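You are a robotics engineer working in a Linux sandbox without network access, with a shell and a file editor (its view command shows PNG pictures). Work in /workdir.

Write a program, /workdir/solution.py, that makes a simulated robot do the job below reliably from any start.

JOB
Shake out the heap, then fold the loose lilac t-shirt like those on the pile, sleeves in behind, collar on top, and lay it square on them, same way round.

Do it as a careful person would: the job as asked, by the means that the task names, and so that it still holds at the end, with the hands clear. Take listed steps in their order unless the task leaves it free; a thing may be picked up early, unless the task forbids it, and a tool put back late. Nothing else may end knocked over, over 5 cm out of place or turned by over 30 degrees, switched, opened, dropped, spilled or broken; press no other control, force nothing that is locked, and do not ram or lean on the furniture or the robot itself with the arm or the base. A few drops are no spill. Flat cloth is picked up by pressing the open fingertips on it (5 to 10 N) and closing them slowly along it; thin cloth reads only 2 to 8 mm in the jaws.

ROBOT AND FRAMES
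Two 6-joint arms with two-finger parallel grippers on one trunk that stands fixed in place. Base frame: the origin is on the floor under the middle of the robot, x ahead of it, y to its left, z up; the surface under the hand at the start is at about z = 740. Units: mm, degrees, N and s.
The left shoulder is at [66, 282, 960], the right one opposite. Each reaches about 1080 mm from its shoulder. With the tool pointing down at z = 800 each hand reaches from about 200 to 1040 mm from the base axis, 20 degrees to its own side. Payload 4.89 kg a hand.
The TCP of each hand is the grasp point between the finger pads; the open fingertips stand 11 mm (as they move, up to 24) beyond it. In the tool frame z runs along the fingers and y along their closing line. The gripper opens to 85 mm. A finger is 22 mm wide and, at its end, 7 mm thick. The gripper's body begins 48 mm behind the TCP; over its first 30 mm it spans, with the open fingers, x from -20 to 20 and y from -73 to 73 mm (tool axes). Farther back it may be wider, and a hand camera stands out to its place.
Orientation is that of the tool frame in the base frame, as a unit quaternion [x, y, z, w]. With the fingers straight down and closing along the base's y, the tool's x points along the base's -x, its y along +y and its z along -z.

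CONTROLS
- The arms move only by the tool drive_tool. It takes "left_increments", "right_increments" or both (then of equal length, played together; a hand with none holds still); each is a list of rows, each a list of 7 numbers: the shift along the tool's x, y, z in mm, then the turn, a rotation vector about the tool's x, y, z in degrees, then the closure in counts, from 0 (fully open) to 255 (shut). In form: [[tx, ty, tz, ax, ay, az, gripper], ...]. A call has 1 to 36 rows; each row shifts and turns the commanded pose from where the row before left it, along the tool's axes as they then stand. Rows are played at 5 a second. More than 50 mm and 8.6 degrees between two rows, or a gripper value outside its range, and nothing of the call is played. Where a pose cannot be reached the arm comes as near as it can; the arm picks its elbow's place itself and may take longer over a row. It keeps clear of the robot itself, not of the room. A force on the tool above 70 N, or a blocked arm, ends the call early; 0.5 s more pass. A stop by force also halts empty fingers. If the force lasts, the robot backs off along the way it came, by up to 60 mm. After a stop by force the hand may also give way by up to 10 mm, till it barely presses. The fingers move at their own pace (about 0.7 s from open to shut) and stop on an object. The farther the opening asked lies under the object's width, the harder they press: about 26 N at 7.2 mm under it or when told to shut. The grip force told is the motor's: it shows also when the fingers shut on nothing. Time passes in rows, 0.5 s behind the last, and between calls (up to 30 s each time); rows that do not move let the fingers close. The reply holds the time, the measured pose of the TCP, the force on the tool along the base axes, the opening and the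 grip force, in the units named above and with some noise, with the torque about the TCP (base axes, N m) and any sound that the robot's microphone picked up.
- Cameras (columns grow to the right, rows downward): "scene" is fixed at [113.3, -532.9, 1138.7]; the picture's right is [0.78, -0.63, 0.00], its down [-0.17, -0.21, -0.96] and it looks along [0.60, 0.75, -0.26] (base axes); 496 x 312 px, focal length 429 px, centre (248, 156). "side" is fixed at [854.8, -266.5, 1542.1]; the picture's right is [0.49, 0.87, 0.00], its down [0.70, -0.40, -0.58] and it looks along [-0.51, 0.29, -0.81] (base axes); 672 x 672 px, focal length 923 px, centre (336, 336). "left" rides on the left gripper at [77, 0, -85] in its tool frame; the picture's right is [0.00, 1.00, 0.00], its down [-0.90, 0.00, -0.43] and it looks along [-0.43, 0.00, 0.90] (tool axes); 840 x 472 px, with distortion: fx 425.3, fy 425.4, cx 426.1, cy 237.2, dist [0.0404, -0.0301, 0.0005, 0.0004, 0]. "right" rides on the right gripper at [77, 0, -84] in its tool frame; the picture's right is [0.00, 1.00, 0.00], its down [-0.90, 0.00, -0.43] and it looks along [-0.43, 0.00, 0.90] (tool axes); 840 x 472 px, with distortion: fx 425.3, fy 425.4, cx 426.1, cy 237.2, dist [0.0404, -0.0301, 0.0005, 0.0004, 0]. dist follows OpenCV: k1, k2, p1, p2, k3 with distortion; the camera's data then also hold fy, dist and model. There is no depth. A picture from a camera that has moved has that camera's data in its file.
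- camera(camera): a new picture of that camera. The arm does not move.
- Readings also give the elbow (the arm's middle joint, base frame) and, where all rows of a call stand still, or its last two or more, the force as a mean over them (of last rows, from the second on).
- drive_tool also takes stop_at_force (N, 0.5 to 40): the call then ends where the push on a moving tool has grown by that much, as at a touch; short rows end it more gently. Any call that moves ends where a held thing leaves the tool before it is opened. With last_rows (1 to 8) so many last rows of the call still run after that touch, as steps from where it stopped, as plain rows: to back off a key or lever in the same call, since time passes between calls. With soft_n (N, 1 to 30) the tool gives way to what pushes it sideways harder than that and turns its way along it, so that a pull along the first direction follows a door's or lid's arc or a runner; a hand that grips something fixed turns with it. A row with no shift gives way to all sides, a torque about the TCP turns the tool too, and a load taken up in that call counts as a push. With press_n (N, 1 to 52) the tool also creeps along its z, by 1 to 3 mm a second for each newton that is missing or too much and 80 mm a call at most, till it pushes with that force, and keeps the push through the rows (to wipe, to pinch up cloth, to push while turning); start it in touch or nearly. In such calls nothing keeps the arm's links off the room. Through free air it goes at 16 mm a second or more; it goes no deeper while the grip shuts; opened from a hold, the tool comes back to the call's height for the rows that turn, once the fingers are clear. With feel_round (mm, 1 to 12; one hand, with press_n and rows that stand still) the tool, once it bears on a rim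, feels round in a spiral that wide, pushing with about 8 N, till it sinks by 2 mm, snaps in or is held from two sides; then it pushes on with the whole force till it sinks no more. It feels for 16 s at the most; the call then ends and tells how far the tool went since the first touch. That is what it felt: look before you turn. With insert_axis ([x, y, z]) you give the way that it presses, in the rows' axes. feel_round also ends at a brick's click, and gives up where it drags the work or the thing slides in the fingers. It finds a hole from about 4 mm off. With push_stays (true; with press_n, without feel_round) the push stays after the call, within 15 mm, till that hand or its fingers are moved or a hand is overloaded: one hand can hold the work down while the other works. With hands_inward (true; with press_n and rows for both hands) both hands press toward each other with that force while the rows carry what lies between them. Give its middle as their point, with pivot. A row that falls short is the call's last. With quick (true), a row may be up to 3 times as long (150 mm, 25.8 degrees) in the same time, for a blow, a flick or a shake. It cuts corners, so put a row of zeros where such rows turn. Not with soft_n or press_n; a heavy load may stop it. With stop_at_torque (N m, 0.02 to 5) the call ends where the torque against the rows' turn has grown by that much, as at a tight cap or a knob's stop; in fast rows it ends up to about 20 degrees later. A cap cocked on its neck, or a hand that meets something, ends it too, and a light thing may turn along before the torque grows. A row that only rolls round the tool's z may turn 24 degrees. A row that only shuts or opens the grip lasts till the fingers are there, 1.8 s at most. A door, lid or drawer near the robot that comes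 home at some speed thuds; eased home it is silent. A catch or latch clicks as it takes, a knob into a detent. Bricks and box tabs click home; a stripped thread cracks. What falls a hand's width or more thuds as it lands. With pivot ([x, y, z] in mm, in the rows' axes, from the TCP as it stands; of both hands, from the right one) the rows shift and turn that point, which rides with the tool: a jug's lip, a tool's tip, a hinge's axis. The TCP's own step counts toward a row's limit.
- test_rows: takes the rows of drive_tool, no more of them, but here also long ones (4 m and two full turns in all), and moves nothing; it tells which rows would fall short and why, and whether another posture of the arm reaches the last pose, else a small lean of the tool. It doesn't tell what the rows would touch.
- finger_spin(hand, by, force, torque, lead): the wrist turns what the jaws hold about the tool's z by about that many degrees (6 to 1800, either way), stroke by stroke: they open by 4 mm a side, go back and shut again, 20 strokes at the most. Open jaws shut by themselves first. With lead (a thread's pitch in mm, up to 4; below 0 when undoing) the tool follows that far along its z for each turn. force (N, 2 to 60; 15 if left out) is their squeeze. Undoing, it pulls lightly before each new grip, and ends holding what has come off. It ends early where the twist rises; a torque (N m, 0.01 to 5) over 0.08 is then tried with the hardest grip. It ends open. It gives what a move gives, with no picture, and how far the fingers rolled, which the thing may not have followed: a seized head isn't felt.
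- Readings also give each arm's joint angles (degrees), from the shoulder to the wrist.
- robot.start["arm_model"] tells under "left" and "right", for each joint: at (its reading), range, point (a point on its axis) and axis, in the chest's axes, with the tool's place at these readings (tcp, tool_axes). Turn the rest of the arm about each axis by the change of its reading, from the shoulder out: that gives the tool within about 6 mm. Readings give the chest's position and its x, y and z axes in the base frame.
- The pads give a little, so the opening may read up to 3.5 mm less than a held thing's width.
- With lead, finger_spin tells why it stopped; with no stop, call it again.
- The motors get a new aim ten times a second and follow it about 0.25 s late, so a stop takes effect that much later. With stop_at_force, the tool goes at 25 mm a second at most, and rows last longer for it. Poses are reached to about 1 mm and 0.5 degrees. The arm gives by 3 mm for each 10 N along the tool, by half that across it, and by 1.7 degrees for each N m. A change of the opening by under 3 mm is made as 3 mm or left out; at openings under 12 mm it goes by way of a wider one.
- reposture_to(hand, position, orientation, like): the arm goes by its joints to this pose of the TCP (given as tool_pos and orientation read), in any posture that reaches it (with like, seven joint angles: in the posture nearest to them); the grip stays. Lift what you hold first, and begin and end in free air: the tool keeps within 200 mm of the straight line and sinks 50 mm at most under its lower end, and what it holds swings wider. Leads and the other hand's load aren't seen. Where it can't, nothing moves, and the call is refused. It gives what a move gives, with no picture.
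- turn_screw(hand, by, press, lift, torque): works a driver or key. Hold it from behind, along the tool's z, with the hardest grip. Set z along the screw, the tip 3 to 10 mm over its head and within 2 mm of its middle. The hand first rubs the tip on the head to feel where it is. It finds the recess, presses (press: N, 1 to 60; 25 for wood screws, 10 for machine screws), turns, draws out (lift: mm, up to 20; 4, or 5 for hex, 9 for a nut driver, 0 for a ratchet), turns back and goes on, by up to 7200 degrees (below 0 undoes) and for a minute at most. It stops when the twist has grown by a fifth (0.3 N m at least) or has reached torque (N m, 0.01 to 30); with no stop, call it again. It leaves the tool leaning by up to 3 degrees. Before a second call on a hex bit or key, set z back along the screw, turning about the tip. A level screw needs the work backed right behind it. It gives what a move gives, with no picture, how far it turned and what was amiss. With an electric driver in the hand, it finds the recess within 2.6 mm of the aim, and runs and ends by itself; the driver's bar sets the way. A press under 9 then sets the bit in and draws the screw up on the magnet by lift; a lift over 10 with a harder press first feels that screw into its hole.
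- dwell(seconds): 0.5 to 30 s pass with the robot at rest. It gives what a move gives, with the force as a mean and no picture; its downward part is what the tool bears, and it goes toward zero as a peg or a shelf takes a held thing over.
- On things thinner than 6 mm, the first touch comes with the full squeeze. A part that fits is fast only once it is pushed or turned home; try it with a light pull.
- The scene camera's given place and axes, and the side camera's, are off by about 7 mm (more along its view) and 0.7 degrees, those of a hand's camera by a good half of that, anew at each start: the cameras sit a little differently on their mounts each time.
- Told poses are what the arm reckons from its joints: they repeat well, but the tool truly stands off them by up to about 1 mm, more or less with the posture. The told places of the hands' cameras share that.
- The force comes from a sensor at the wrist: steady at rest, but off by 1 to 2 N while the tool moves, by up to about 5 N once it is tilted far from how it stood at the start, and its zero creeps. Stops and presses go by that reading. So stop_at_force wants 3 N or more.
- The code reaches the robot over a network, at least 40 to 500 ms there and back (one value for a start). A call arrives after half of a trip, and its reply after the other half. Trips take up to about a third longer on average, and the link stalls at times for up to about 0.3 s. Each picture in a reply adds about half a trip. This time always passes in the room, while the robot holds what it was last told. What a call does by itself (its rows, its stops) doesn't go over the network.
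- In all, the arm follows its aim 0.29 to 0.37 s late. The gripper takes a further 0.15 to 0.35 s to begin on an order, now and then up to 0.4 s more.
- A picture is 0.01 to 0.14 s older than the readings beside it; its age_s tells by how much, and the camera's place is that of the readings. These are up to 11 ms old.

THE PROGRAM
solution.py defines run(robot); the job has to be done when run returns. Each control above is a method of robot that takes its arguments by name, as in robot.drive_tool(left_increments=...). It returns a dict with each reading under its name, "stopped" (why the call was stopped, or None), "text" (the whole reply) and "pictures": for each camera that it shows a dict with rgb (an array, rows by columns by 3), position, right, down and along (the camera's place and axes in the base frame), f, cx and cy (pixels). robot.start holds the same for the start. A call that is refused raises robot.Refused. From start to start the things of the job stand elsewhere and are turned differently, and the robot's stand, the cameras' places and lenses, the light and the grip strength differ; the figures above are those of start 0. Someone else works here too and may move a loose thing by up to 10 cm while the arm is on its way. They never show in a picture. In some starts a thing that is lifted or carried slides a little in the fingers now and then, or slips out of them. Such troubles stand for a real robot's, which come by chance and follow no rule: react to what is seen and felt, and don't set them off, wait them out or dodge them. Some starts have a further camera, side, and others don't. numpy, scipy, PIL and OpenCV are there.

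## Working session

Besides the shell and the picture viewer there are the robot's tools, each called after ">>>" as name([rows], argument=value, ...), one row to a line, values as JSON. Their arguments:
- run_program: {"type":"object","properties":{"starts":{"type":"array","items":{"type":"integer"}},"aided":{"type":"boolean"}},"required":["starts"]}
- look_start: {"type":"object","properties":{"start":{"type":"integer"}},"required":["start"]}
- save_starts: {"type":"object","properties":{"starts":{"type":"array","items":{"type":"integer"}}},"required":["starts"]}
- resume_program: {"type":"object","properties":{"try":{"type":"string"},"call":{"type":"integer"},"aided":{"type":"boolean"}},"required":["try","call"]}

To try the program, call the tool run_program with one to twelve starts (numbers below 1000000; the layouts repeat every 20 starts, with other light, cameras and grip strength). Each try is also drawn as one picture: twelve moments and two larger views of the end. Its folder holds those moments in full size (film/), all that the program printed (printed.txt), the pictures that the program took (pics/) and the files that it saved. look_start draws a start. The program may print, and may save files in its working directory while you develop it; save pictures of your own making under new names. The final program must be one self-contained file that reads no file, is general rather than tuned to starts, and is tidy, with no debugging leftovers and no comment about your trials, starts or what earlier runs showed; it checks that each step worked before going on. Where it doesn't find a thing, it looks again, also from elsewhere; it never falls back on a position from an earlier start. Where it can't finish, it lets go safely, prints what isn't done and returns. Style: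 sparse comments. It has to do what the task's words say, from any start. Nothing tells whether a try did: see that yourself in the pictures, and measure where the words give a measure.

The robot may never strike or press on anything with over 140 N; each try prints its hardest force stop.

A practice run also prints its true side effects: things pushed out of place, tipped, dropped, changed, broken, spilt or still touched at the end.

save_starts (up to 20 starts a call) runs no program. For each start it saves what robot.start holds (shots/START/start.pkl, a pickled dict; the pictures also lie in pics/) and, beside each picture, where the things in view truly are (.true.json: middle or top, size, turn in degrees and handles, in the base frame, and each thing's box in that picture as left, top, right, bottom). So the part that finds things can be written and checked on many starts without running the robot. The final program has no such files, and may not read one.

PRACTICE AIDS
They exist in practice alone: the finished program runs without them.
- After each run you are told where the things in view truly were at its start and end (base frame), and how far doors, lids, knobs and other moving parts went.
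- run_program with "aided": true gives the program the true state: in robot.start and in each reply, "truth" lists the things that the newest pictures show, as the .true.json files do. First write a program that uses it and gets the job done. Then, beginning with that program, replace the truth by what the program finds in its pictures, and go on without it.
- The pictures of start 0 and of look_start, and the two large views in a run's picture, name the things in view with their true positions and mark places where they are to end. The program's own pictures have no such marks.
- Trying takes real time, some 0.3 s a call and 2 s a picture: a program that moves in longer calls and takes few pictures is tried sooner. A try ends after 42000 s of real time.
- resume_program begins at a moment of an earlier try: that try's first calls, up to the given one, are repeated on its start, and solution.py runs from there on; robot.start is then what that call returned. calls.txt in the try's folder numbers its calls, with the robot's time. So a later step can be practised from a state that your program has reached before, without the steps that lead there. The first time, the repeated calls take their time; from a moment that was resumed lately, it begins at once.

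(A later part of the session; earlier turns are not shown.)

View /workdir/dev/m.png

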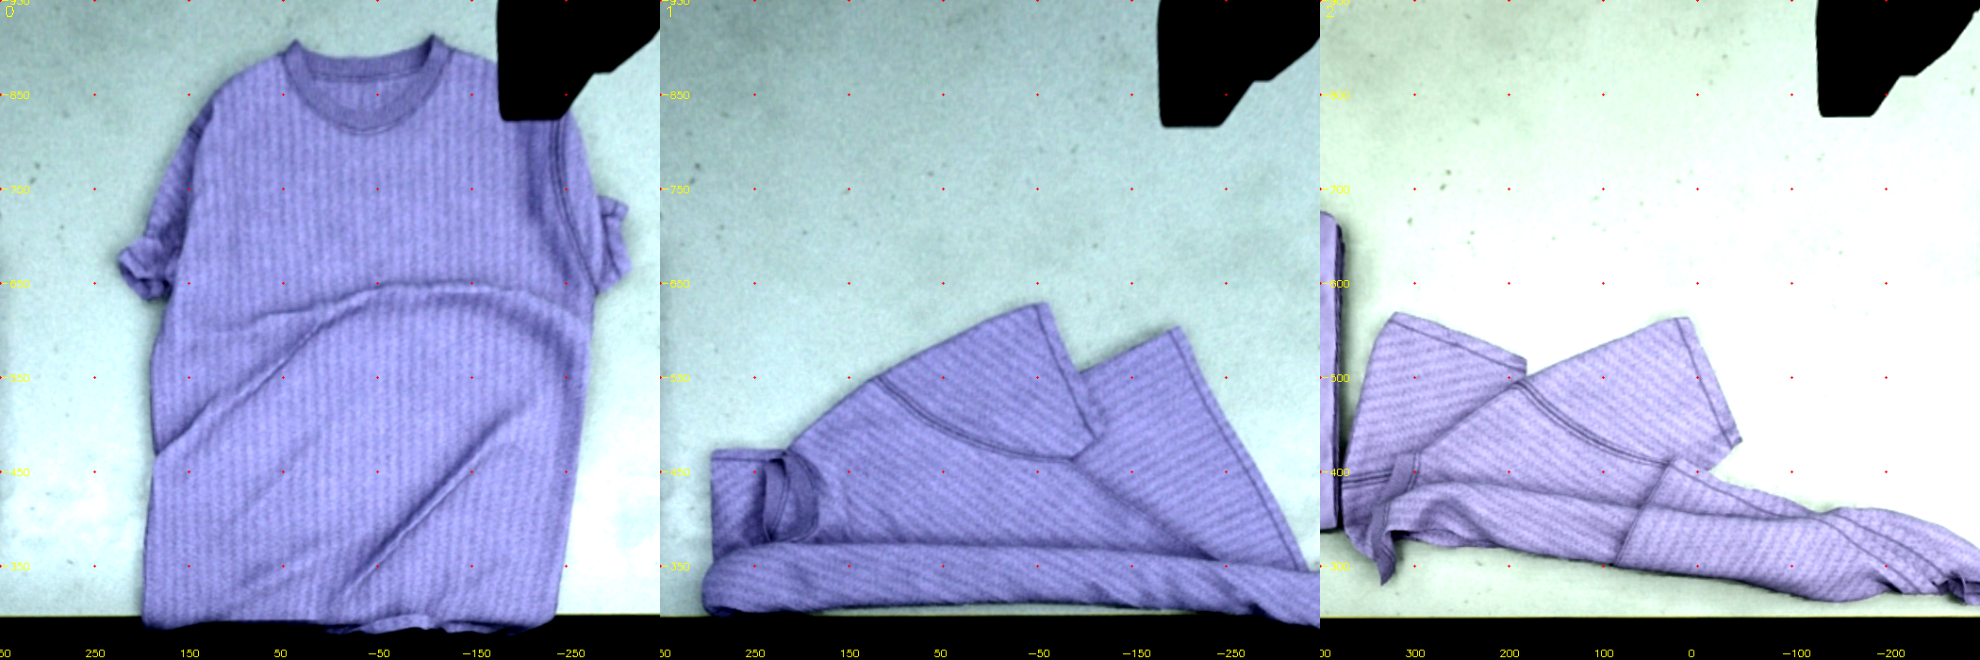

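```bash
cd /workdir; cat > dev/jit.py <<'E'
"""Tiny Python-subset -> x86-64 compiler (development only)."""
import ast, inspect, ctypes, mmap, struct, textwrap
import numpy as np
IR=[0,1,2,6,8,9,10]; TMP=11
class C:
    def __init__(s,fn):
        t=ast.parse(textwrap.dedent(inspect.getsource(fn))).body[0]
        s.b=bytearray(); s.slot={}; s.ty={}; s.const={}; s.lab={}; s.fix=[]; s.nl=0; s.loops=[]; s.args=[]
        for a in t.args.args: s.var(a.arg,a.annotation.value); s.args.append(a.arg)
        s.block(t.body); s.b+=b'\xc3'
        for p,l in s.fix: s.b[p:p+4]=struct.pack('<i',s.lab[l]-p-4)
        s.m=mmap.mmap(-1,len(s.b)+64,prot=7); s.m.write(bytes(s.b))
        s.f=ctypes.CFUNCTYPE(None,ctypes.c_void_p)(ctypes.addressof(ctypes.c_char.from_buffer(s.m)))
        s.fr=np.zeros(len(s.slot)+1,np.int64); s.fd=s.fr.view(np.float64)
        for k,v in s.const.items(): s.fd[s.slot[k]]=v
    def __call__(s,*a):
        assert len(a)==len(s.args)
        for i,(n,v) in enumerate(zip(s.args,a)):
            t=s.ty[n]
            if t=='d': s.fd[i]=v
            elif t=='i': s.fr[i]=v
            else:
                assert v.flags.c_contiguous and v.dtype==(np.float64 if t=='D' else np.int32),n
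                s.fr[i]=v.ctypes.data
        s.f(s.fr.ctypes.data)
        return int(s.fr[s.slot['ret']]) if 'ret' in s.slot else None
    def var(s,n,t):
        if n not in s.slot: s.slot[n]=len(s.slot); s.ty[n]=t
        assert s.ty[n]==t,(n,t)
        return s.slot[n]*8
    def fc(s,v):
        k='#%r'%float(v); s.const[k]=float(v); return s.var(k,'d')
    def e(s,pre,w,op,r,rm):
        if isinstance(rm,int): x=0;b=rm>>3;tail=bytes([0xc0|(r&7)<<3|rm&7])
        elif rm[0]=='f': x=b=0;tail=bytes([0x80|(r&7)<<3|7])+struct.pack('<i',rm[1])
        else:
            _,ba,ix,sc,d=rm; x=ix>>3;b=ba>>3;tail=bytes([0x80|(r&7)<<3|4,sc<<6|(ix&7)<<3|ba&7])+struct.pack('<i',d)
        s.b+=pre+bytes([0x40|w<<3|(r>>3)<<2|x<<1|b])+op+tail
    def new(s): s.nl+=1; return s.nl
    def at(s,l): s.lab[l]=len(s.b)
    def jmp(s,l,cc=None):
        s.b+=b'\xe9' if cc is None else bytes([0x0f,0x80|cc]); s.fix.append((len(s.b),l)); s.b+=b'\0\0\0\0'
    def t(s,n):
        if isinstance(n,ast.Constant): return 'd' if isinstance(n.value,float) else 'i'
        if isinstance(n,ast.Name): return s.ty[n.id]
        if isinstance(n,ast.Subscript): return s.ty[n.value.id].lower()
        if isinstance(n,ast.UnaryOp): return s.t(n.operand)
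        if isinstance(n,ast.BinOp): return 'd' if isinstance(n.op,ast.Div) or 'd' in (s.t(n.left),s.t(n.right)) else 'i'
        return 'i' if n.func.id=='int' else 'd'
    def addr(s,n,k,f):
        ix=n.slice; d=0
        if isinstance(ix,ast.BinOp) and isinstance(ix.op,ast.Add) and isinstance(ix.right,ast.Constant): d=ix.right.value; ix=ix.left
        s.I(ix,k,f); s.e(b'',1,b'\x8b',TMP,('f',s.slot[n.value.id]*8)); sc=3 if s.ty[n.value.id]=='D' else 2
        return ('m',TMP,IR[k],sc,d<<sc)
    def I(s,n,k,f=0):
        assert s.t(n)=='i',ast.unparse(n)
        r=IR[k]
        if isinstance(n,ast.Constant): s.e(b'',1,b'\xc7',0,r); s.b+=struct.pack('<i',n.value)
        elif isinstance(n,ast.Name): s.e(b'',1,b'\x8b',r,('f',s.slot[n.id]*8))
        elif isinstance(n,ast.Subscript): s.e(b'',1,b'\x63',r,s.addr(n,k,f))
        elif isinstance(n,ast.UnaryOp): s.I(n.operand,k,f); s.e(b'',1,b'\xf7',3,r)
        elif isinstance(n,ast.Call):
            s.F(n.args[0],f,k); s.e(b'\x66',0,b'\x0f\x3a\x0b',f,f); s.b+=b'\x09'; s.e(b'\xf2',1,b'\x0f\x2c',r,f)
        else:
            s.I(n.left,k,f); s.I(n.right,k+1,f)
            s.e(b'',1,{ast.Add:b'\x03',ast.Sub:b'\x2b',ast.Mult:b'\x0f\xaf',ast.BitAnd:b'\x23'}[type(n.op)],r,IR[k+1])
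    def opd(s,n,f,k):
        if isinstance(n,ast.Constant): return ('f',s.fc(n.value))
        if isinstance(n,ast.Name) and s.t(n)=='d': return ('f',s.slot[n.id]*8)
        if isinstance(n,ast.Subscript) and s.t(n)=='d': return s.addr(n,k,f)
        s.F(n,f,k); return f
    def F(s,n,f,k=0):
        if isinstance(n,ast.Constant) or (isinstance(n,(ast.Name,ast.Subscript)) and s.t(n)=='d'): s.e(b'\xf2',0,b'\x0f\x10',f,s.opd(n,f,k))
        elif s.t(n)=='i': s.I(n,k,f); s.e(b'',0,b'\x0f\x57',f,f); s.e(b'\xf2',1,b'\x0f\x2a',f,IR[k])
        elif isinstance(n,ast.UnaryOp): s.F(n.operand,f,k); s.e(b'\xf2',0,b'\x0f\x59',f,('f',s.fc(-1)))
        elif isinstance(n,ast.BinOp):
            s.F(n.left,f,k); s.e(b'\xf2',0,bytes([15,{ast.Add:0x58,ast.Sub:0x5c,ast.Mult:0x59,ast.Div:0x5e}[type(n.op)]]),f,s.opd(n.right,f+1,k))
        else:
            nm=n.func.id; s.F(n.args[0],f,k)
            if nm=='sqrt': s.e(b'\xf2',0,b'\x0f\x51',f,f)
            elif nm=='abs': s.e(b'',0,b'\x0f\x57',f+1,f+1); s.e(b'\xf2',0,b'\x0f\x5c',f+1,f); s.e(b'\xf2',0,b'\x0f\x5f',f,f+1)
            else:
                for a in n.args[1:]: s.e(b'\xf2',0,{'min':b'\x0f\x5d','max':b'\x0f\x5f'}[nm],f,s.opd(a,f+1,k))
    def cond(s,n,no):
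        if isinstance(n,ast.BoolOp):
            if isinstance(n.op,ast.And):
                for v in n.values: s.cond(v,no)
            else:
                yes=s.new()
                for v in n.values: nx=s.new(); s.cond(v,nx); s.jmp(yes); s.at(nx)
                s.jmp(no); s.at(yes)
            return
        a,b,o=n.left,n.comparators[0],type(n.ops[0])
        if 'd' in (s.t(a),s.t(b)):
            s.F(a,0); s.e(b'\x66',0,b'\x0f\x2e',0,s.opd(b,1,0)); cc={ast.Lt:3,ast.LtE:7,ast.Gt:6,ast.GtE:2,ast.Eq:5,ast.NotEq:4}[o]
        else:
            s.I(a,0); s.I(b,1); s.e(b'',1,b'\x3b',0,1); cc={ast.Lt:13,ast.LtE:15,ast.Gt:14,ast.GtE:12,ast.Eq:5,ast.NotEq:4}[o]
        s.jmp(no,cc)
    def put(s,t,v):
        if isinstance(t,ast.Name):
            ty=s.ty.get(t.id) or s.t(v); o=s.var(t.id,ty)
            if ty=='d': s.F(v,0); s.e(b'\xf2',0,b'\x0f\x11',0,('f',o))
            else: s.I(v,0); s.e(b'',1,b'\x89',0,('f',o))
        elif s.t(t)=='d': s.F(v,0); s.e(b'\xf2',0,b'\x0f\x11',0,s.addr(t,0,1))
        else: s.I(v,0); s.e(b'',0,b'\x89',0,s.addr(t,1,0))
    def block(s,body):
        for n in body:
            if isinstance(n,ast.Assign): s.put(n.targets[0],n.value)
            elif isinstance(n,ast.AugAssign): s.put(n.target,ast.BinOp(n.target,n.op,n.value))
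            elif isinstance(n,ast.If):
                no,end=s.new(),s.new(); s.cond(n.test,no); s.block(n.body)
                if n.orelse: s.jmp(end)
                s.at(no); s.block(n.orelse); s.at(end)
            elif isinstance(n,(ast.For,ast.While)):
                top,nx,end=s.new(),s.new(),s.new()
                if isinstance(n,ast.For):
                    a=n.iter.args
                    if len(a)==1: a=[ast.Constant(0)]+a
                    lim=ast.Name('_l%d'%top); s.put(n.target,a[0]); s.put(lim,a[1]); test=ast.Compare(n.target,[ast.Lt()],[lim])
                else: test=n.test
                s.at(top); s.cond(test,end); s.loops.append((nx,end)); s.block(n.body); s.loops.pop(); s.at(nx)
                if isinstance(n,ast.For): s.put(n.target,ast.BinOp(n.target,ast.Add(),a[2] if len(a)>2 else ast.Constant(1)))
                s.jmp(top); s.at(end)
            elif isinstance(n,ast.Continue): s.jmp(s.loops[-1][0])
            elif isinstance(n,ast.Break): s.jmp(s.loops[-1][1])
            else: raise SyntaxError(ast.unparse(n))
jit=C
E
cat > dev/cloth.py <<'E'
"""Stand-in cloth (single sheet, mm units)."""
import numpy as np, cv2
from scipy.spatial import Delaunay
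from jit import jit
HALF=[(0,0),(238,0),(228,430),(268,392),(352,510),(205,635),(84,688),(75,700),(40,686),(0,682)]
POLY=np.array(HALF+[(-x,y) for x,y in HALF[-2:0:-1]],float)

@jit
def detect(x:'D',v:'D',uv:'D',n:'i',T:'I',nt:'i',head:'I',nxt:'I',CI:'I',CD:'D',cap:'i',th:'d',dt:'d',N:'D'):
    for i in range(16384): head[i]=-1
    for i in range(n):
        a=3*i
        h=(int(x[a]/20.0)&63)*256+(int(x[a+1]/20.0)&31)*8+(int(x[a+2]/20.0)&7)
        nxt[i]=head[h]; head[h]=i
        N[a]=0.0;N[a+1]=0.0;N[a+2]=0.0
    ret=0
    for t in range(0,3*nt,3):
        a=T[t];b=T[t+1];c=T[t+2]
        ax=x[a];ay=x[a+1];az=x[a+2]
        ex=x[b]-ax;ey=x[b+1]-ay;ez=x[b+2]-az
        fx=x[c]-ax;fy=x[c+1]-ay;fz=x[c+2]-az
        nx=ey*fz-ez*fy;ny=ez*fx-ex*fz;nz=ex*fy-ey*fx
        q=nx*nx+ny*ny+nz*nz
        if q<100.0: continue
        l=1.0/sqrt(q);nx*=l;ny*=l;nz*=l
        N[a]+=nx;N[a+1]+=ny;N[a+2]+=nz;N[b]+=nx;N[b+1]+=ny;N[b+2]+=nz;N[c]+=nx;N[c+1]+=ny;N[c+2]+=nz
        ee=ex*ex+ey*ey+ez*ez;ff=fx*fx+fy*fy+fz*fz;ef=ex*fx+ey*fy+ez*fz
        m=th+4.0
        cu=(uv[a]+uv[b]+uv[c])/3.0;cv=(uv[a+1]+uv[b+1]+uv[c+1])/3.0
        for i in range(int((ax+min(0.0,ex,fx)-m)/20.0),int((ax+max(0.0,ex,fx)+m)/20.0)+1):
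            for j in range(int((ay+min(0.0,ey,fy)-m)/20.0),int((ay+max(0.0,ey,fy)+m)/20.0)+1):
                for k in range(int((az+min(0.0,ez,fz)-m)/20.0),int((az+max(0.0,ez,fz)+m)/20.0)+1):
                    g=head[(i&63)*256+(j&31)*8+(k&7)]
                    while g>=0:
                        p=3*g;g=nxt[g]
                        du=uv[p]-cu;dv=uv[p+1]-cv
                        if du*du+dv*dv<400.0: continue
                        px=x[p]-ax;py=x[p+1]-ay;pz=x[p+2]-az
                        d=px*nx+py*ny+pz*nz
                        if abs(d)>m+6.0: continue
                        pe=px*ex+py*ey+pz*ez;pf=px*fx+py*fy+pz*fz
                        u=(ff*pe-ef*pf)/q;w=(ee*pf-ef*pe)/q
                        if u<-0.08 or w<-0.08 or u+w>1.08: continue
                        s=1.0
                        if d<0.0: s=-1.0
                        vn=((v[p]-v[a])*nx+(v[p+1]-v[a+1])*ny+(v[p+2]-v[a+2])*nz)*s
                        if d*s+min(0.0,vn)*dt*1.5>th+1.5 or ret>=cap: continue
                        o=4*ret;CI[o]=p;CI[o+1]=a;CI[o+2]=b;CI[o+3]=c
                        o=8*ret;CD[o]=1.0-u-w;CD[o+1]=u;CD[o+2]=w;CD[o+3]=nx*s;CD[o+4]=ny*s;CD[o+5]=nz*s
                        CD[o+6]=1.0/(1.0+CD[o]*CD[o]+u*u+w*w);CD[o+7]=min(th,d*s+0.6)
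                        ret+=1

@jit
def step(x:'D',v:'D',xp:'D',N:'D',n:'i',E:'I',L:'D',ne:'i',B:'I',K:'D',nb:'i',CI:'I',CD:'D',nc:'i',PI:'I',PD:'D',npin:'i',W:'D',dt:'d',ns:'i',air:'d',damp:'d',mu:'d',muc:'d'):
    for i in range(0,3*n,3):
        l=1.0/sqrt(N[i]*N[i]+N[i+1]*N[i+1]+N[i+2]*N[i+2]+1e-9)
        vn=(v[i]*N[i]+v[i+1]*N[i+1]+v[i+2]*N[i+2])*l
        k=min(0.5,air*abs(vn)*dt*ns)*vn*l; d=1.0-damp*dt*ns
        v[i]=v[i]*d-k*N[i];v[i+1]=v[i+1]*d-k*N[i+1];v[i+2]=v[i+2]*d-k*N[i+2]
    for e in range(ne):
        a=E[2*e];b=E[2*e+1]
        dx=(v[a]-v[b])*0.03;dy=(v[a+1]-v[b+1])*0.03;dz=(v[a+2]-v[b+2])*0.03
        v[a]-=dx;v[a+1]-=dy;v[a+2]-=dz;v[b]+=dx;v[b+1]+=dy;v[b+2]+=dz
    for s in range(ns):
        for i in range(0,3*n,3):
            xp[i]=x[i];xp[i+1]=x[i+1];xp[i+2]=x[i+2]
            x[i]+=v[i]*dt;x[i+1]+=v[i+1]*dt;x[i+2]+=(v[i+2]-9810.0*dt)*dt
        for e in range(0,4*nb,4):
            a=B[e];b=B[e+1];c=B[e+2];f=B[e+3];k0=K[e];k1=K[e+1];k2=K[e+2];k3=K[e+3]
            dx=k0*x[a]+k1*x[b]+k2*x[c]+k3*x[f];dy=k0*x[a+1]+k1*x[b+1]+k2*x[c+1]+k3*x[f+1];dz=k0*x[a+2]+k1*x[b+2]+k2*x[c+2]+k3*x[f+2]
            x[a]-=k0*dx;x[a+1]-=k0*dy;x[a+2]-=k0*dz;x[b]-=k1*dx;x[b+1]-=k1*dy;x[b+2]-=k1*dz
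            x[c]-=k2*dx;x[c+1]-=k2*dy;x[c+2]-=k2*dz;x[f]-=k3*dx;x[f+1]-=k3*dy;x[f+2]-=k3*dz
        for e in range(0,2*ne,2):
            a=E[e];b=E[e+1]
            dx=x[a]-x[b];dy=x[a+1]-x[b+1];dz=x[a+2]-x[b+2]
            k=1.0-L[e]/sqrt(dx*dx+dy*dy+dz*dz+1e-6)
            k=max(k*L[e+1],max(k,-1.0)*0.15*L[e+1])
            dx*=k;dy*=k;dz*=k
            x[a]-=dx;x[a+1]-=dy;x[a+2]-=dz;x[b]+=dx;x[b+1]+=dy;x[b+2]+=dz
        for e in range(nc):
            o=4*e;p=CI[o];a=CI[o+1];b=CI[o+2];c=CI[o+3];o=8*e;k0=CD[o];k1=CD[o+1];k2=CD[o+2];nx=CD[o+3];ny=CD[o+4];nz=CD[o+5]
            dx=x[p]-k0*x[a]-k1*x[b]-k2*x[c];dy=x[p+1]-k0*x[a+1]-k1*x[b+1]-k2*x[c+1];dz=x[p+2]-k0*x[a+2]-k1*x[b+2]-k2*x[c+2]
            d=(CD[o+7]-dx*nx-dy*ny-dz*nz)*0.02
            if d<=0.0: continue
            d+=max(0.0,d-0.02)*20.0
            dx-=xp[p]-k0*xp[a]-k1*xp[b]-k2*xp[c];dy-=xp[p+1]-k0*xp[a+1]-k1*xp[b+1]-k2*xp[c+1];dz-=xp[p+2]-k0*xp[a+2]-k1*xp[b+2]-k2*xp[c+2]
            vn=dx*nx+dy*ny+dz*nz;dx-=vn*nx;dy-=vn*ny;dz-=vn*nz
            d=max(0.0,d-vn*0.5)
            k=min(1.0,muc*min(d,0.01)/sqrt(dx*dx+dy*dy+dz*dz+1e-14));l=CD[o+6]
            dx=(nx*d-dx*k)*l;dy=(ny*d-dy*k)*l;dz=(nz*d-dz*k)*l
            x[p]+=dx;x[p+1]+=dy;x[p+2]+=dz
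            x[a]-=k0*dx;x[a+1]-=k0*dy;x[a+2]-=k0*dz;x[b]-=k1*dx;x[b+1]-=k1*dy;x[b+2]-=k1*dz;x[c]-=k2*dx;x[c+1]-=k2*dy;x[c+2]-=k2*dz
        for i in range(0,3*n,3):
            if x[i]>W[1]: x[i]=W[1]
            if x[i+2]<815.0:
                g=2.0;r=1e3;nx=0.0;ny=0.0
                if x[i]<160.0: g=800.0;r=160.0-x[i];nx=1.0
                elif x[i]>W[0]:
                    g=742.0;r=x[i]-W[0];nx=-1.0
                    if x[i+1]<W[2]: g=762.0;r=W[2]-x[i+1];nx=0.0;ny=1.0
                    dx=(x[i]-W[3])*W[5]+(x[i+1]-W[4])*W[6];dy=(x[i+1]-W[4])*W[5]-(x[i]-W[3])*W[6]
                    if abs(dx)<180.0 and abs(dy)<143.0:
                        g=781.0;r=180.0-abs(dx);k=dx/(abs(dx)+1e-9);nx=k*W[5];ny=k*W[6]
                        if 143.0-abs(dy)<r: r=143.0-abs(dy);k=dy/(abs(dy)+1e-9);nx=-k*W[6];ny=k*W[5]
                d=g-x[i+2]
                if d>0.0:
                    if r<d:
                        if r<30.0 and d<45.0:
                            k=min(r,0.05);x[i]+=nx*k;x[i+1]+=ny*k;x[i+2]+=k*0.6
                    else:
                        d=min(d,0.5);x[i+2]+=d;dx=x[i]-xp[i];dy=x[i+1]-xp[i+1]
                        k=min(1.0,mu*d/sqrt(dx*dx+dy*dy+1e-14));x[i]-=dx*k;x[i+1]-=dy*k
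        for e in range(npin):
            a=PI[e];o=9*e;k=(s+1.0)/ns
            dx=PD[o]+PD[o+3]*k-x[a];dy=PD[o+1]+PD[o+4]*k-x[a+1];dz=PD[o+2]+PD[o+5]*k-x[a+2]
            x[a]+=dx;x[a+1]+=dy;x[a+2]+=dz;PD[o+6]+=dx;PD[o+7]+=dy;PD[o+8]+=dz
        k=1.0/dt
        for i in range(3*n): v[i]=(x[i]-xp[i])*k

@jit
def raster(P:'D',A:'D',T:'I',nt:'i',Z:'D',O:'D',w:'i',h:'i'):
    for t in range(0,3*nt,3):
        a=T[t];b=T[t+1];c=T[t+2]
        if P[a+2]<20.0 or P[b+2]<20.0 or P[c+2]<20.0: continue
        ex=P[b]-P[a];ey=P[b+1]-P[a+1];fx=P[c]-P[a];fy=P[c+1]-P[a+1];q=ex*fy-ey*fx
        if abs(q)<1e-6: continue
        for j in range(int(max(0.0,min(P[a+1],P[b+1],P[c+1]))),int(min(h-1.0,max(P[a+1],P[b+1],P[c+1])))+1):
            for i in range(int(max(0.0,min(P[a],P[b],P[c]))),int(min(w-1.0,max(P[a],P[b],P[c])))+1):
                px=i-P[a];py=j-P[a+1];u=(px*fy-py*fx)/q;v=(ex*py-ey*px)/q
                if u<-1e-6 or v<-1e-6 or u+v>1.000001: continue
                s=1.0-u-v;z=s*P[a+2]+u*P[b+2]+v*P[c+2];o=j*w+i
                if z<Z[o]:
                    Z[o]=z;o=4*o
                    O[o]=s*A[a]+u*A[b]+v*A[c];O[o+1]=s*A[a+1]+u*A[b+1]+v*A[c+1];O[o+2]=s*A[a+2]+u*A[b+2]+v*A[c+2];O[o+3]=q

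def inside(p,poly=POLY): return np.array([cv2.pointPolygonTest(poly.astype(np.float32),(float(a),float(b)),True) for a,b in p])
class Cloth:
    def __init__(s,h=16.0,bend=0.004,air=0.0022,damp=1.0,mu=0.5,muc=0.4):
        s.air,s.damp,s.mu,s.muc=air,damp,mu,muc
        bd=np.concatenate([np.linspace(a,b,max(1,round(np.linalg.norm(b-a)/h)),endpoint=False) for a,b in zip(POLY,np.roll(POLY,-1,0))])
        g=np.array([((i+0.5*(j%2))*h,j*h*.866) for i in range(-30,30) for j in range(60)])
        uv=np.r_[bd,g[inside(g)>0.55*h]]
        T=Delaunay(uv).simplices; T=T[inside(uv[T].mean(1))>1]
        s.n=n=len(uv); s.uv=np.c_[uv,np.zeros(n)]; ed={}
        for t in T:
            for i in range(3): ed.setdefault(tuple(sorted((t[i],t[(i+1)%3]))),[]).append(t[(i+2)%3])
        keys=list(ed); np.random.RandomState(0).shuffle(keys)
        E=np.array(keys); s.L=np.c_[np.linalg.norm(uv[E[:,0]]-uv[E[:,1]],axis=1),np.full(len(E),0.5)]
        B=[];K=[]
        for k in keys:
            if len(ed[k])==2:
                q=[*k,*ed[k]]; w=np.linalg.svd(np.c_[uv[q],np.ones(4)].T)[2][-1]; B.append(q); K.append(w*np.sqrt(bend))
        c=lambda a:np.ascontiguousarray(np.array(a)*3,np.int32)
        s.T,s.E,s.B,s.K=c(T),c(E),c(B),np.array(K)
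        s.x=s.uv+[0,0,742]; s.v=np.zeros((n,3)); s.xp=s.x.copy(); s.N=s.v.copy()
        s.head=np.zeros(16384,np.int32); s.nxt=np.zeros(n,np.int32); s.CI=np.zeros((20000,4),np.int32); s.CD=np.zeros((20000,8))
        s.key=[int(np.argmin(np.linalg.norm(uv-p,axis=1))) for p in ((-238,0),(238,0),(-352,510),(352,510),(0,682))]
    def advance(s,W,pins,goal,dt=0.0005,ns=10):
        s.nc=detect(s.x,s.v,s.uv,s.n,s.T,len(s.T),s.head,s.nxt,s.CI,s.CD,20000,4.5,dt*ns,s.N)
        PD=np.zeros((len(pins)+1,9)); PD[:-1,:3]=s.x[pins]; PD[:-1,3:6]=goal-s.x[pins]
        step(s.x,s.v,s.xp,s.N,s.n,s.E,s.L,len(s.E),s.B,s.K,len(s.B),s.CI,s.CD,s.nc,(np.r_[pins,0]*3).astype(np.int32),PD,len(pins),W,dt,ns,s.air,s.damp,s.mu,s.muc)
        return -PD[:-1,6:]/ns/dt**2*1e-3*0.15/s.n
if __name__=='__main__':
    import time
    c=Cloth(); print(c.n,len(c.E),len(c.B))
    c.x=c.uv[:,[1,0,2]]*[1,-1,1]+[260,-100,742]
    W=np.array([245,995,-470,500,600,1,0.]); pins=np.array([c.key[2]]); p=c.x[pins].copy(); t=time.time()
    for i in range(1400):
        f=c.advance(W,pins,p+[0,0,min(950,i*1.5)])
        if i%200==199: print(i,c.nc,f.round(2),c.x[c.key].round().tolist(),np.abs(c.v).max().round())
    print(time.time()-t)
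E
cd dev; python3 cloth.py
```

```text
1596 4625 4465Traceback (most recent call last):
  File "/workdir/dev/cloth.py", line 169, in <module>
    f=c.advance(W,pins,p+[0,0,min(950,i*1.5)])
  File "/workdir/dev/cloth.py", line 159, in advance
    s.nc=detect(s.x,s.v,s.uv,s.n,s.T,len(s.T),s.head,s.nxt,s.CI,s.CD,20000,4.5,dt*ns,s.N)
         ~~~~~~^^^^^^^^^^^^^^^^^^^^^^^^^^^^^^^^^^^^^^^^^^^^^^^^^^^^^^^^^^^^^^^^^^^^^^^^^^
  File "/workdir/dev/jit.py", line 23, in __call__
    assert v.flags.c_contiguous and v.dtype==(np.float64 if t=='D' else np.int32),n
           ^^^^^^^^^^^^^^^^^^^^^^^^^^^^^^^^^^^^^^^^^^^^^^^^^^^^^^^^^^^^^^^^^^^^^^
AssertionError: x
```

```bash
cd /workdir; ls -la . dev runs; cat dev/lib.py
```

```text
.:
total 48
drwxr-xr-x  7 agent agent  4096 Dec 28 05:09 .
drwxr-xr-x 22 root  root   4096 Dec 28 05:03 ..
drwxr-xr-x  2 agent agent  4096 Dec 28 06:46 dev
drwxr-xr-x  2 agent agent  4096 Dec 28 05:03 pics
drwxr-xr-x 22 agent agent  4096 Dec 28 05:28 runs
drwxr-xr-x 22 agent agent  4096 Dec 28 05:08 shots
-rw-r--r--  1 agent agent 14979 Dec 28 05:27 solution.py
drwxr-xr-x  3 agent agent  4096 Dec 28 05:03 start0

dev:
total 15020
drwxr-xr-x 2 agent agent    4096 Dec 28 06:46 .
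drwxr-xr-x 7 agent agent    4096 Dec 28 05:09 ..
-rw-r--r-- 1 agent agent    9936 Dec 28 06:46 cloth.py
-rw-r--r-- 1 agent agent    7222 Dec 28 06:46 jit.py
-rw-r--r-- 1 agent agent    1602 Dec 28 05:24 kin.py
-rw-r--r-- 1 agent agent    4346 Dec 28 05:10 lib.py
-rw-r--r-- 1 agent agent 1601885 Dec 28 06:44 m.png
-rw-r--r-- 1 agent agent 2726679 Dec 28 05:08 m_left.png
-rw-r--r-- 1 agent agent 2573530 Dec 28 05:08 m_right.png
-rw-r--r-- 1 agent agent 3175363 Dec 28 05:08 m_scene.png
-rw-r--r-- 1 agent agent 5212811 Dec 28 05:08 m_side.png
-rw-r--r-- 1 agent agent    2328 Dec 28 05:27 mock0.py
-rw-r--r-- 1 agent agent     847 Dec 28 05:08 mont.py
-rw-r--r-- 1 agent agent    1111 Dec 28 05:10 p1.py
-rw-r--r-- 1 agent agent     422 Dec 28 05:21 p2.py
-rw-r--r-- 1 agent agent   10633 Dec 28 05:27 p3.py
-rw-r--r-- 1 agent agent     750 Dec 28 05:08 summ.py
-rw-r--r-- 1 agent agent    1011 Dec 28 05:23 util.py

runs:
total 88
drwxr-xr-x 22 agent agent 4096 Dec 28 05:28 .
drwxr-xr-x  7 agent agent 4096 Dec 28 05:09 ..
drwxr-xr-x  4 agent agent 4096 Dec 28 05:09 002_start0
drwxr-xr-x  4 agent agent 4096 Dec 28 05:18 003_start0
drwxr-xr-x  4 agent agent 4096 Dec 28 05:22 004_start1
drwxr-xr-x  4 agent agent 4096 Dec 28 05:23 004_start10
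drwxr-xr-x  4 agent agent 4096 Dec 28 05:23 004_start12
drwxr-xr-x  4 agent agent 4096 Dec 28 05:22 004_start13
drwxr-xr-x  4 agent agent 4096 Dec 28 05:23 004_start16
drwxr-xr-x  4 agent agent 4096 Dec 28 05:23 004_start17
drwxr-xr-x  4 agent agent 4096 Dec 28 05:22 004_start18
drwxr-xr-x  4 agent agent 4096 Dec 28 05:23 004_start2
drwxr-xr-x  4 agent agent 4096 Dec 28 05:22 004_start3
drwxr-xr-x  4 agent agent 4096 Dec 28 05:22 004_start5
drwxr-xr-x  4 agent agent 4096 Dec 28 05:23 004_start7
drwxr-xr-x  4 agent agent 4096 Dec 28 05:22 004_start9
drwxr-xr-x  4 agent agent 4096 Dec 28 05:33 005_start0
drwxr-xr-x  4 agent agent 4096 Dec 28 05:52 005_start13
drwxr-xr-x  4 agent agent 4096 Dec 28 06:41 005_start15
drwxr-xr-x  4 agent agent 4096 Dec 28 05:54 005_start19
drwxr-xr-x  4 agent agent 4096 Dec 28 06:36 005_start4
drwxr-xr-x  4 agent agent 4096 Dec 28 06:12 005_start7
import numpy as np
import cv2
from scipy.spatial.transform import Rotation as Rot, Slerp

HANDS = ("left", "right")
DOWN = Rot.from_quat([0, 1, 0, 0])


def ori(yaw=0.0, pitch=0.0, roll=0.0):
    """Fingers down, then tipped forward by pitch, to the left by roll, and turned by yaw."""
    return (Rot.from_euler("z", yaw, degrees=True) * Rot.from_euler("x", roll, degrees=True)
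            * Rot.from_euler("y", -pitch, degrees=True) * DOWN)


class Arms:
    def __init__(self, robot):
        self.robot = robot
        self.last = robot.start
        self.grip = {h: 0 if self.last[h + "_finger_gap"] > 80 else 255 for h in HANDS}

    def pos(self, h):
        return np.array(self.last[h + "_tool_pos"], float)

    def rot(self, h):
        return Rot.from_quat(self.last[h + "_orientation"])

    def gap(self, h):
        return self.last[h + "_finger_gap"]

    def force(self, h):
        return np.array(self.last[h + "_contact_force"], float)

    def play(self, paths, **opts):
        """paths: hand -> list of (position, rotation, grip), one per row."""
        n = max(len(p) for p in paths.values())
        for a in range(0, n, 36):
            args = {}
            for h, path in paths.items():
                path = path + [path[-1]] * (n - len(path))
                p, r = (self.pos(h), self.rot(h)) if a == 0 else path[a - 1][:2]
                rows = []
                for q, s, g in path[a:a + 36]:
                    rows.append([*map(float, r.inv().apply(q - p)),
                                 *map(float, (r.inv() * s).as_rotvec(degrees=True)), int(round(g))])
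                    p, r = q, s
                args[h + "_increments"] = rows
                self.grip[h] = rows[-1][6]
            self.last = self.robot.drive_tool(**args, **opts)
            if self.last["stopped"]:
                break
        return self.last

    def plan(self, legs, step=48.0, turn=8.3):
        """legs: list of dicts hand -> (position, rotation, grip); None keeps a value."""
        hands = [h for h in HANDS if any(h in leg for leg in legs)]
        now = {h: (self.pos(h), self.rot(h), self.grip[h]) for h in hands}
        paths = {h: [] for h in hands}
        for leg in legs:
            goal = {}
            for h in hands:
                want = list(leg.get(h, ())) + [None] * 3
                goal[h] = tuple(now[h][i] if want[i] is None else want[i] for i in range(3))
            n = leg.get("rows", 1)
            for h in hands:
                n = max(n, np.linalg.norm(np.subtract(goal[h][0], now[h][0])) / leg.get("step", step),
                        np.degrees((now[h][1].inv() * goal[h][1]).magnitude()) / turn)
            n = int(np.ceil(n - 1e-6))
            for h in hands:
                (p, r, g), (q, s, k) = now[h], goal[h]
                q = np.array(q, float)
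                spin = (r.inv() * s).as_rotvec()
                for i in range(1, n + 1):
                    t = i / n
                    paths[h].append((p + (q - p) * t, r * Rot.from_rotvec(spin * t), g + (k - g) * t))
                now[h] = (q, s, k)
        return paths

    def go(self, *legs, step=48.0, turn=8.3, **opts):
        return self.play(self.plan(legs, step, turn), **opts)

    def look(self, cam):
        self.seen = self.robot.camera(camera=cam)
        return self.seen["pictures"][cam]


def project(pic, pts):
    d = np.asarray(pts, float) - pic["position"]
    z = d @ pic["along"]
    x, y = d @ pic["right"] / z, d @ pic["down"] / z
    if "dist" in pic:
        k1, k2, p1, p2, k3 = pic["dist"]
        r2 = np.minimum(x * x + y * y, 1.7)
        s = 1 + r2 * (k1 + r2 * (k2 + r2 * k3))
        x, y = x * s + 2 * p1 * x * y + p2 * (r2 + 2 * x * x), y * s + p1 * (r2 + 2 * y * y) + 2 * p2 * x * y
    uv = np.stack([pic["f"] * x + pic["cx"], pic.get("fy", pic["f"]) * y + pic["cy"]], -1)
    return np.where((z > 1)[..., None], uv, -1e4)


def rays(pic, uv):
    k = np.array([[pic["f"], 0, pic["cx"]], [0, pic.get("fy", pic["f"]), pic["cy"]], [0, 0, 1]])
    n = cv2.undistortPoints(np.asarray(uv, float).reshape(-1, 1, 2), k, np.array(pic.get("dist", np.zeros(5)), float)).reshape(-1, 2)
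    return n[:, :1] * pic["right"] + n[:, 1:] * pic["down"] + pic["along"]


def on_plane(pic, uv, z):
    d = rays(pic, uv)
    return pic["position"] + d * ((z - pic["position"][2]) / d[:, 2:])
```

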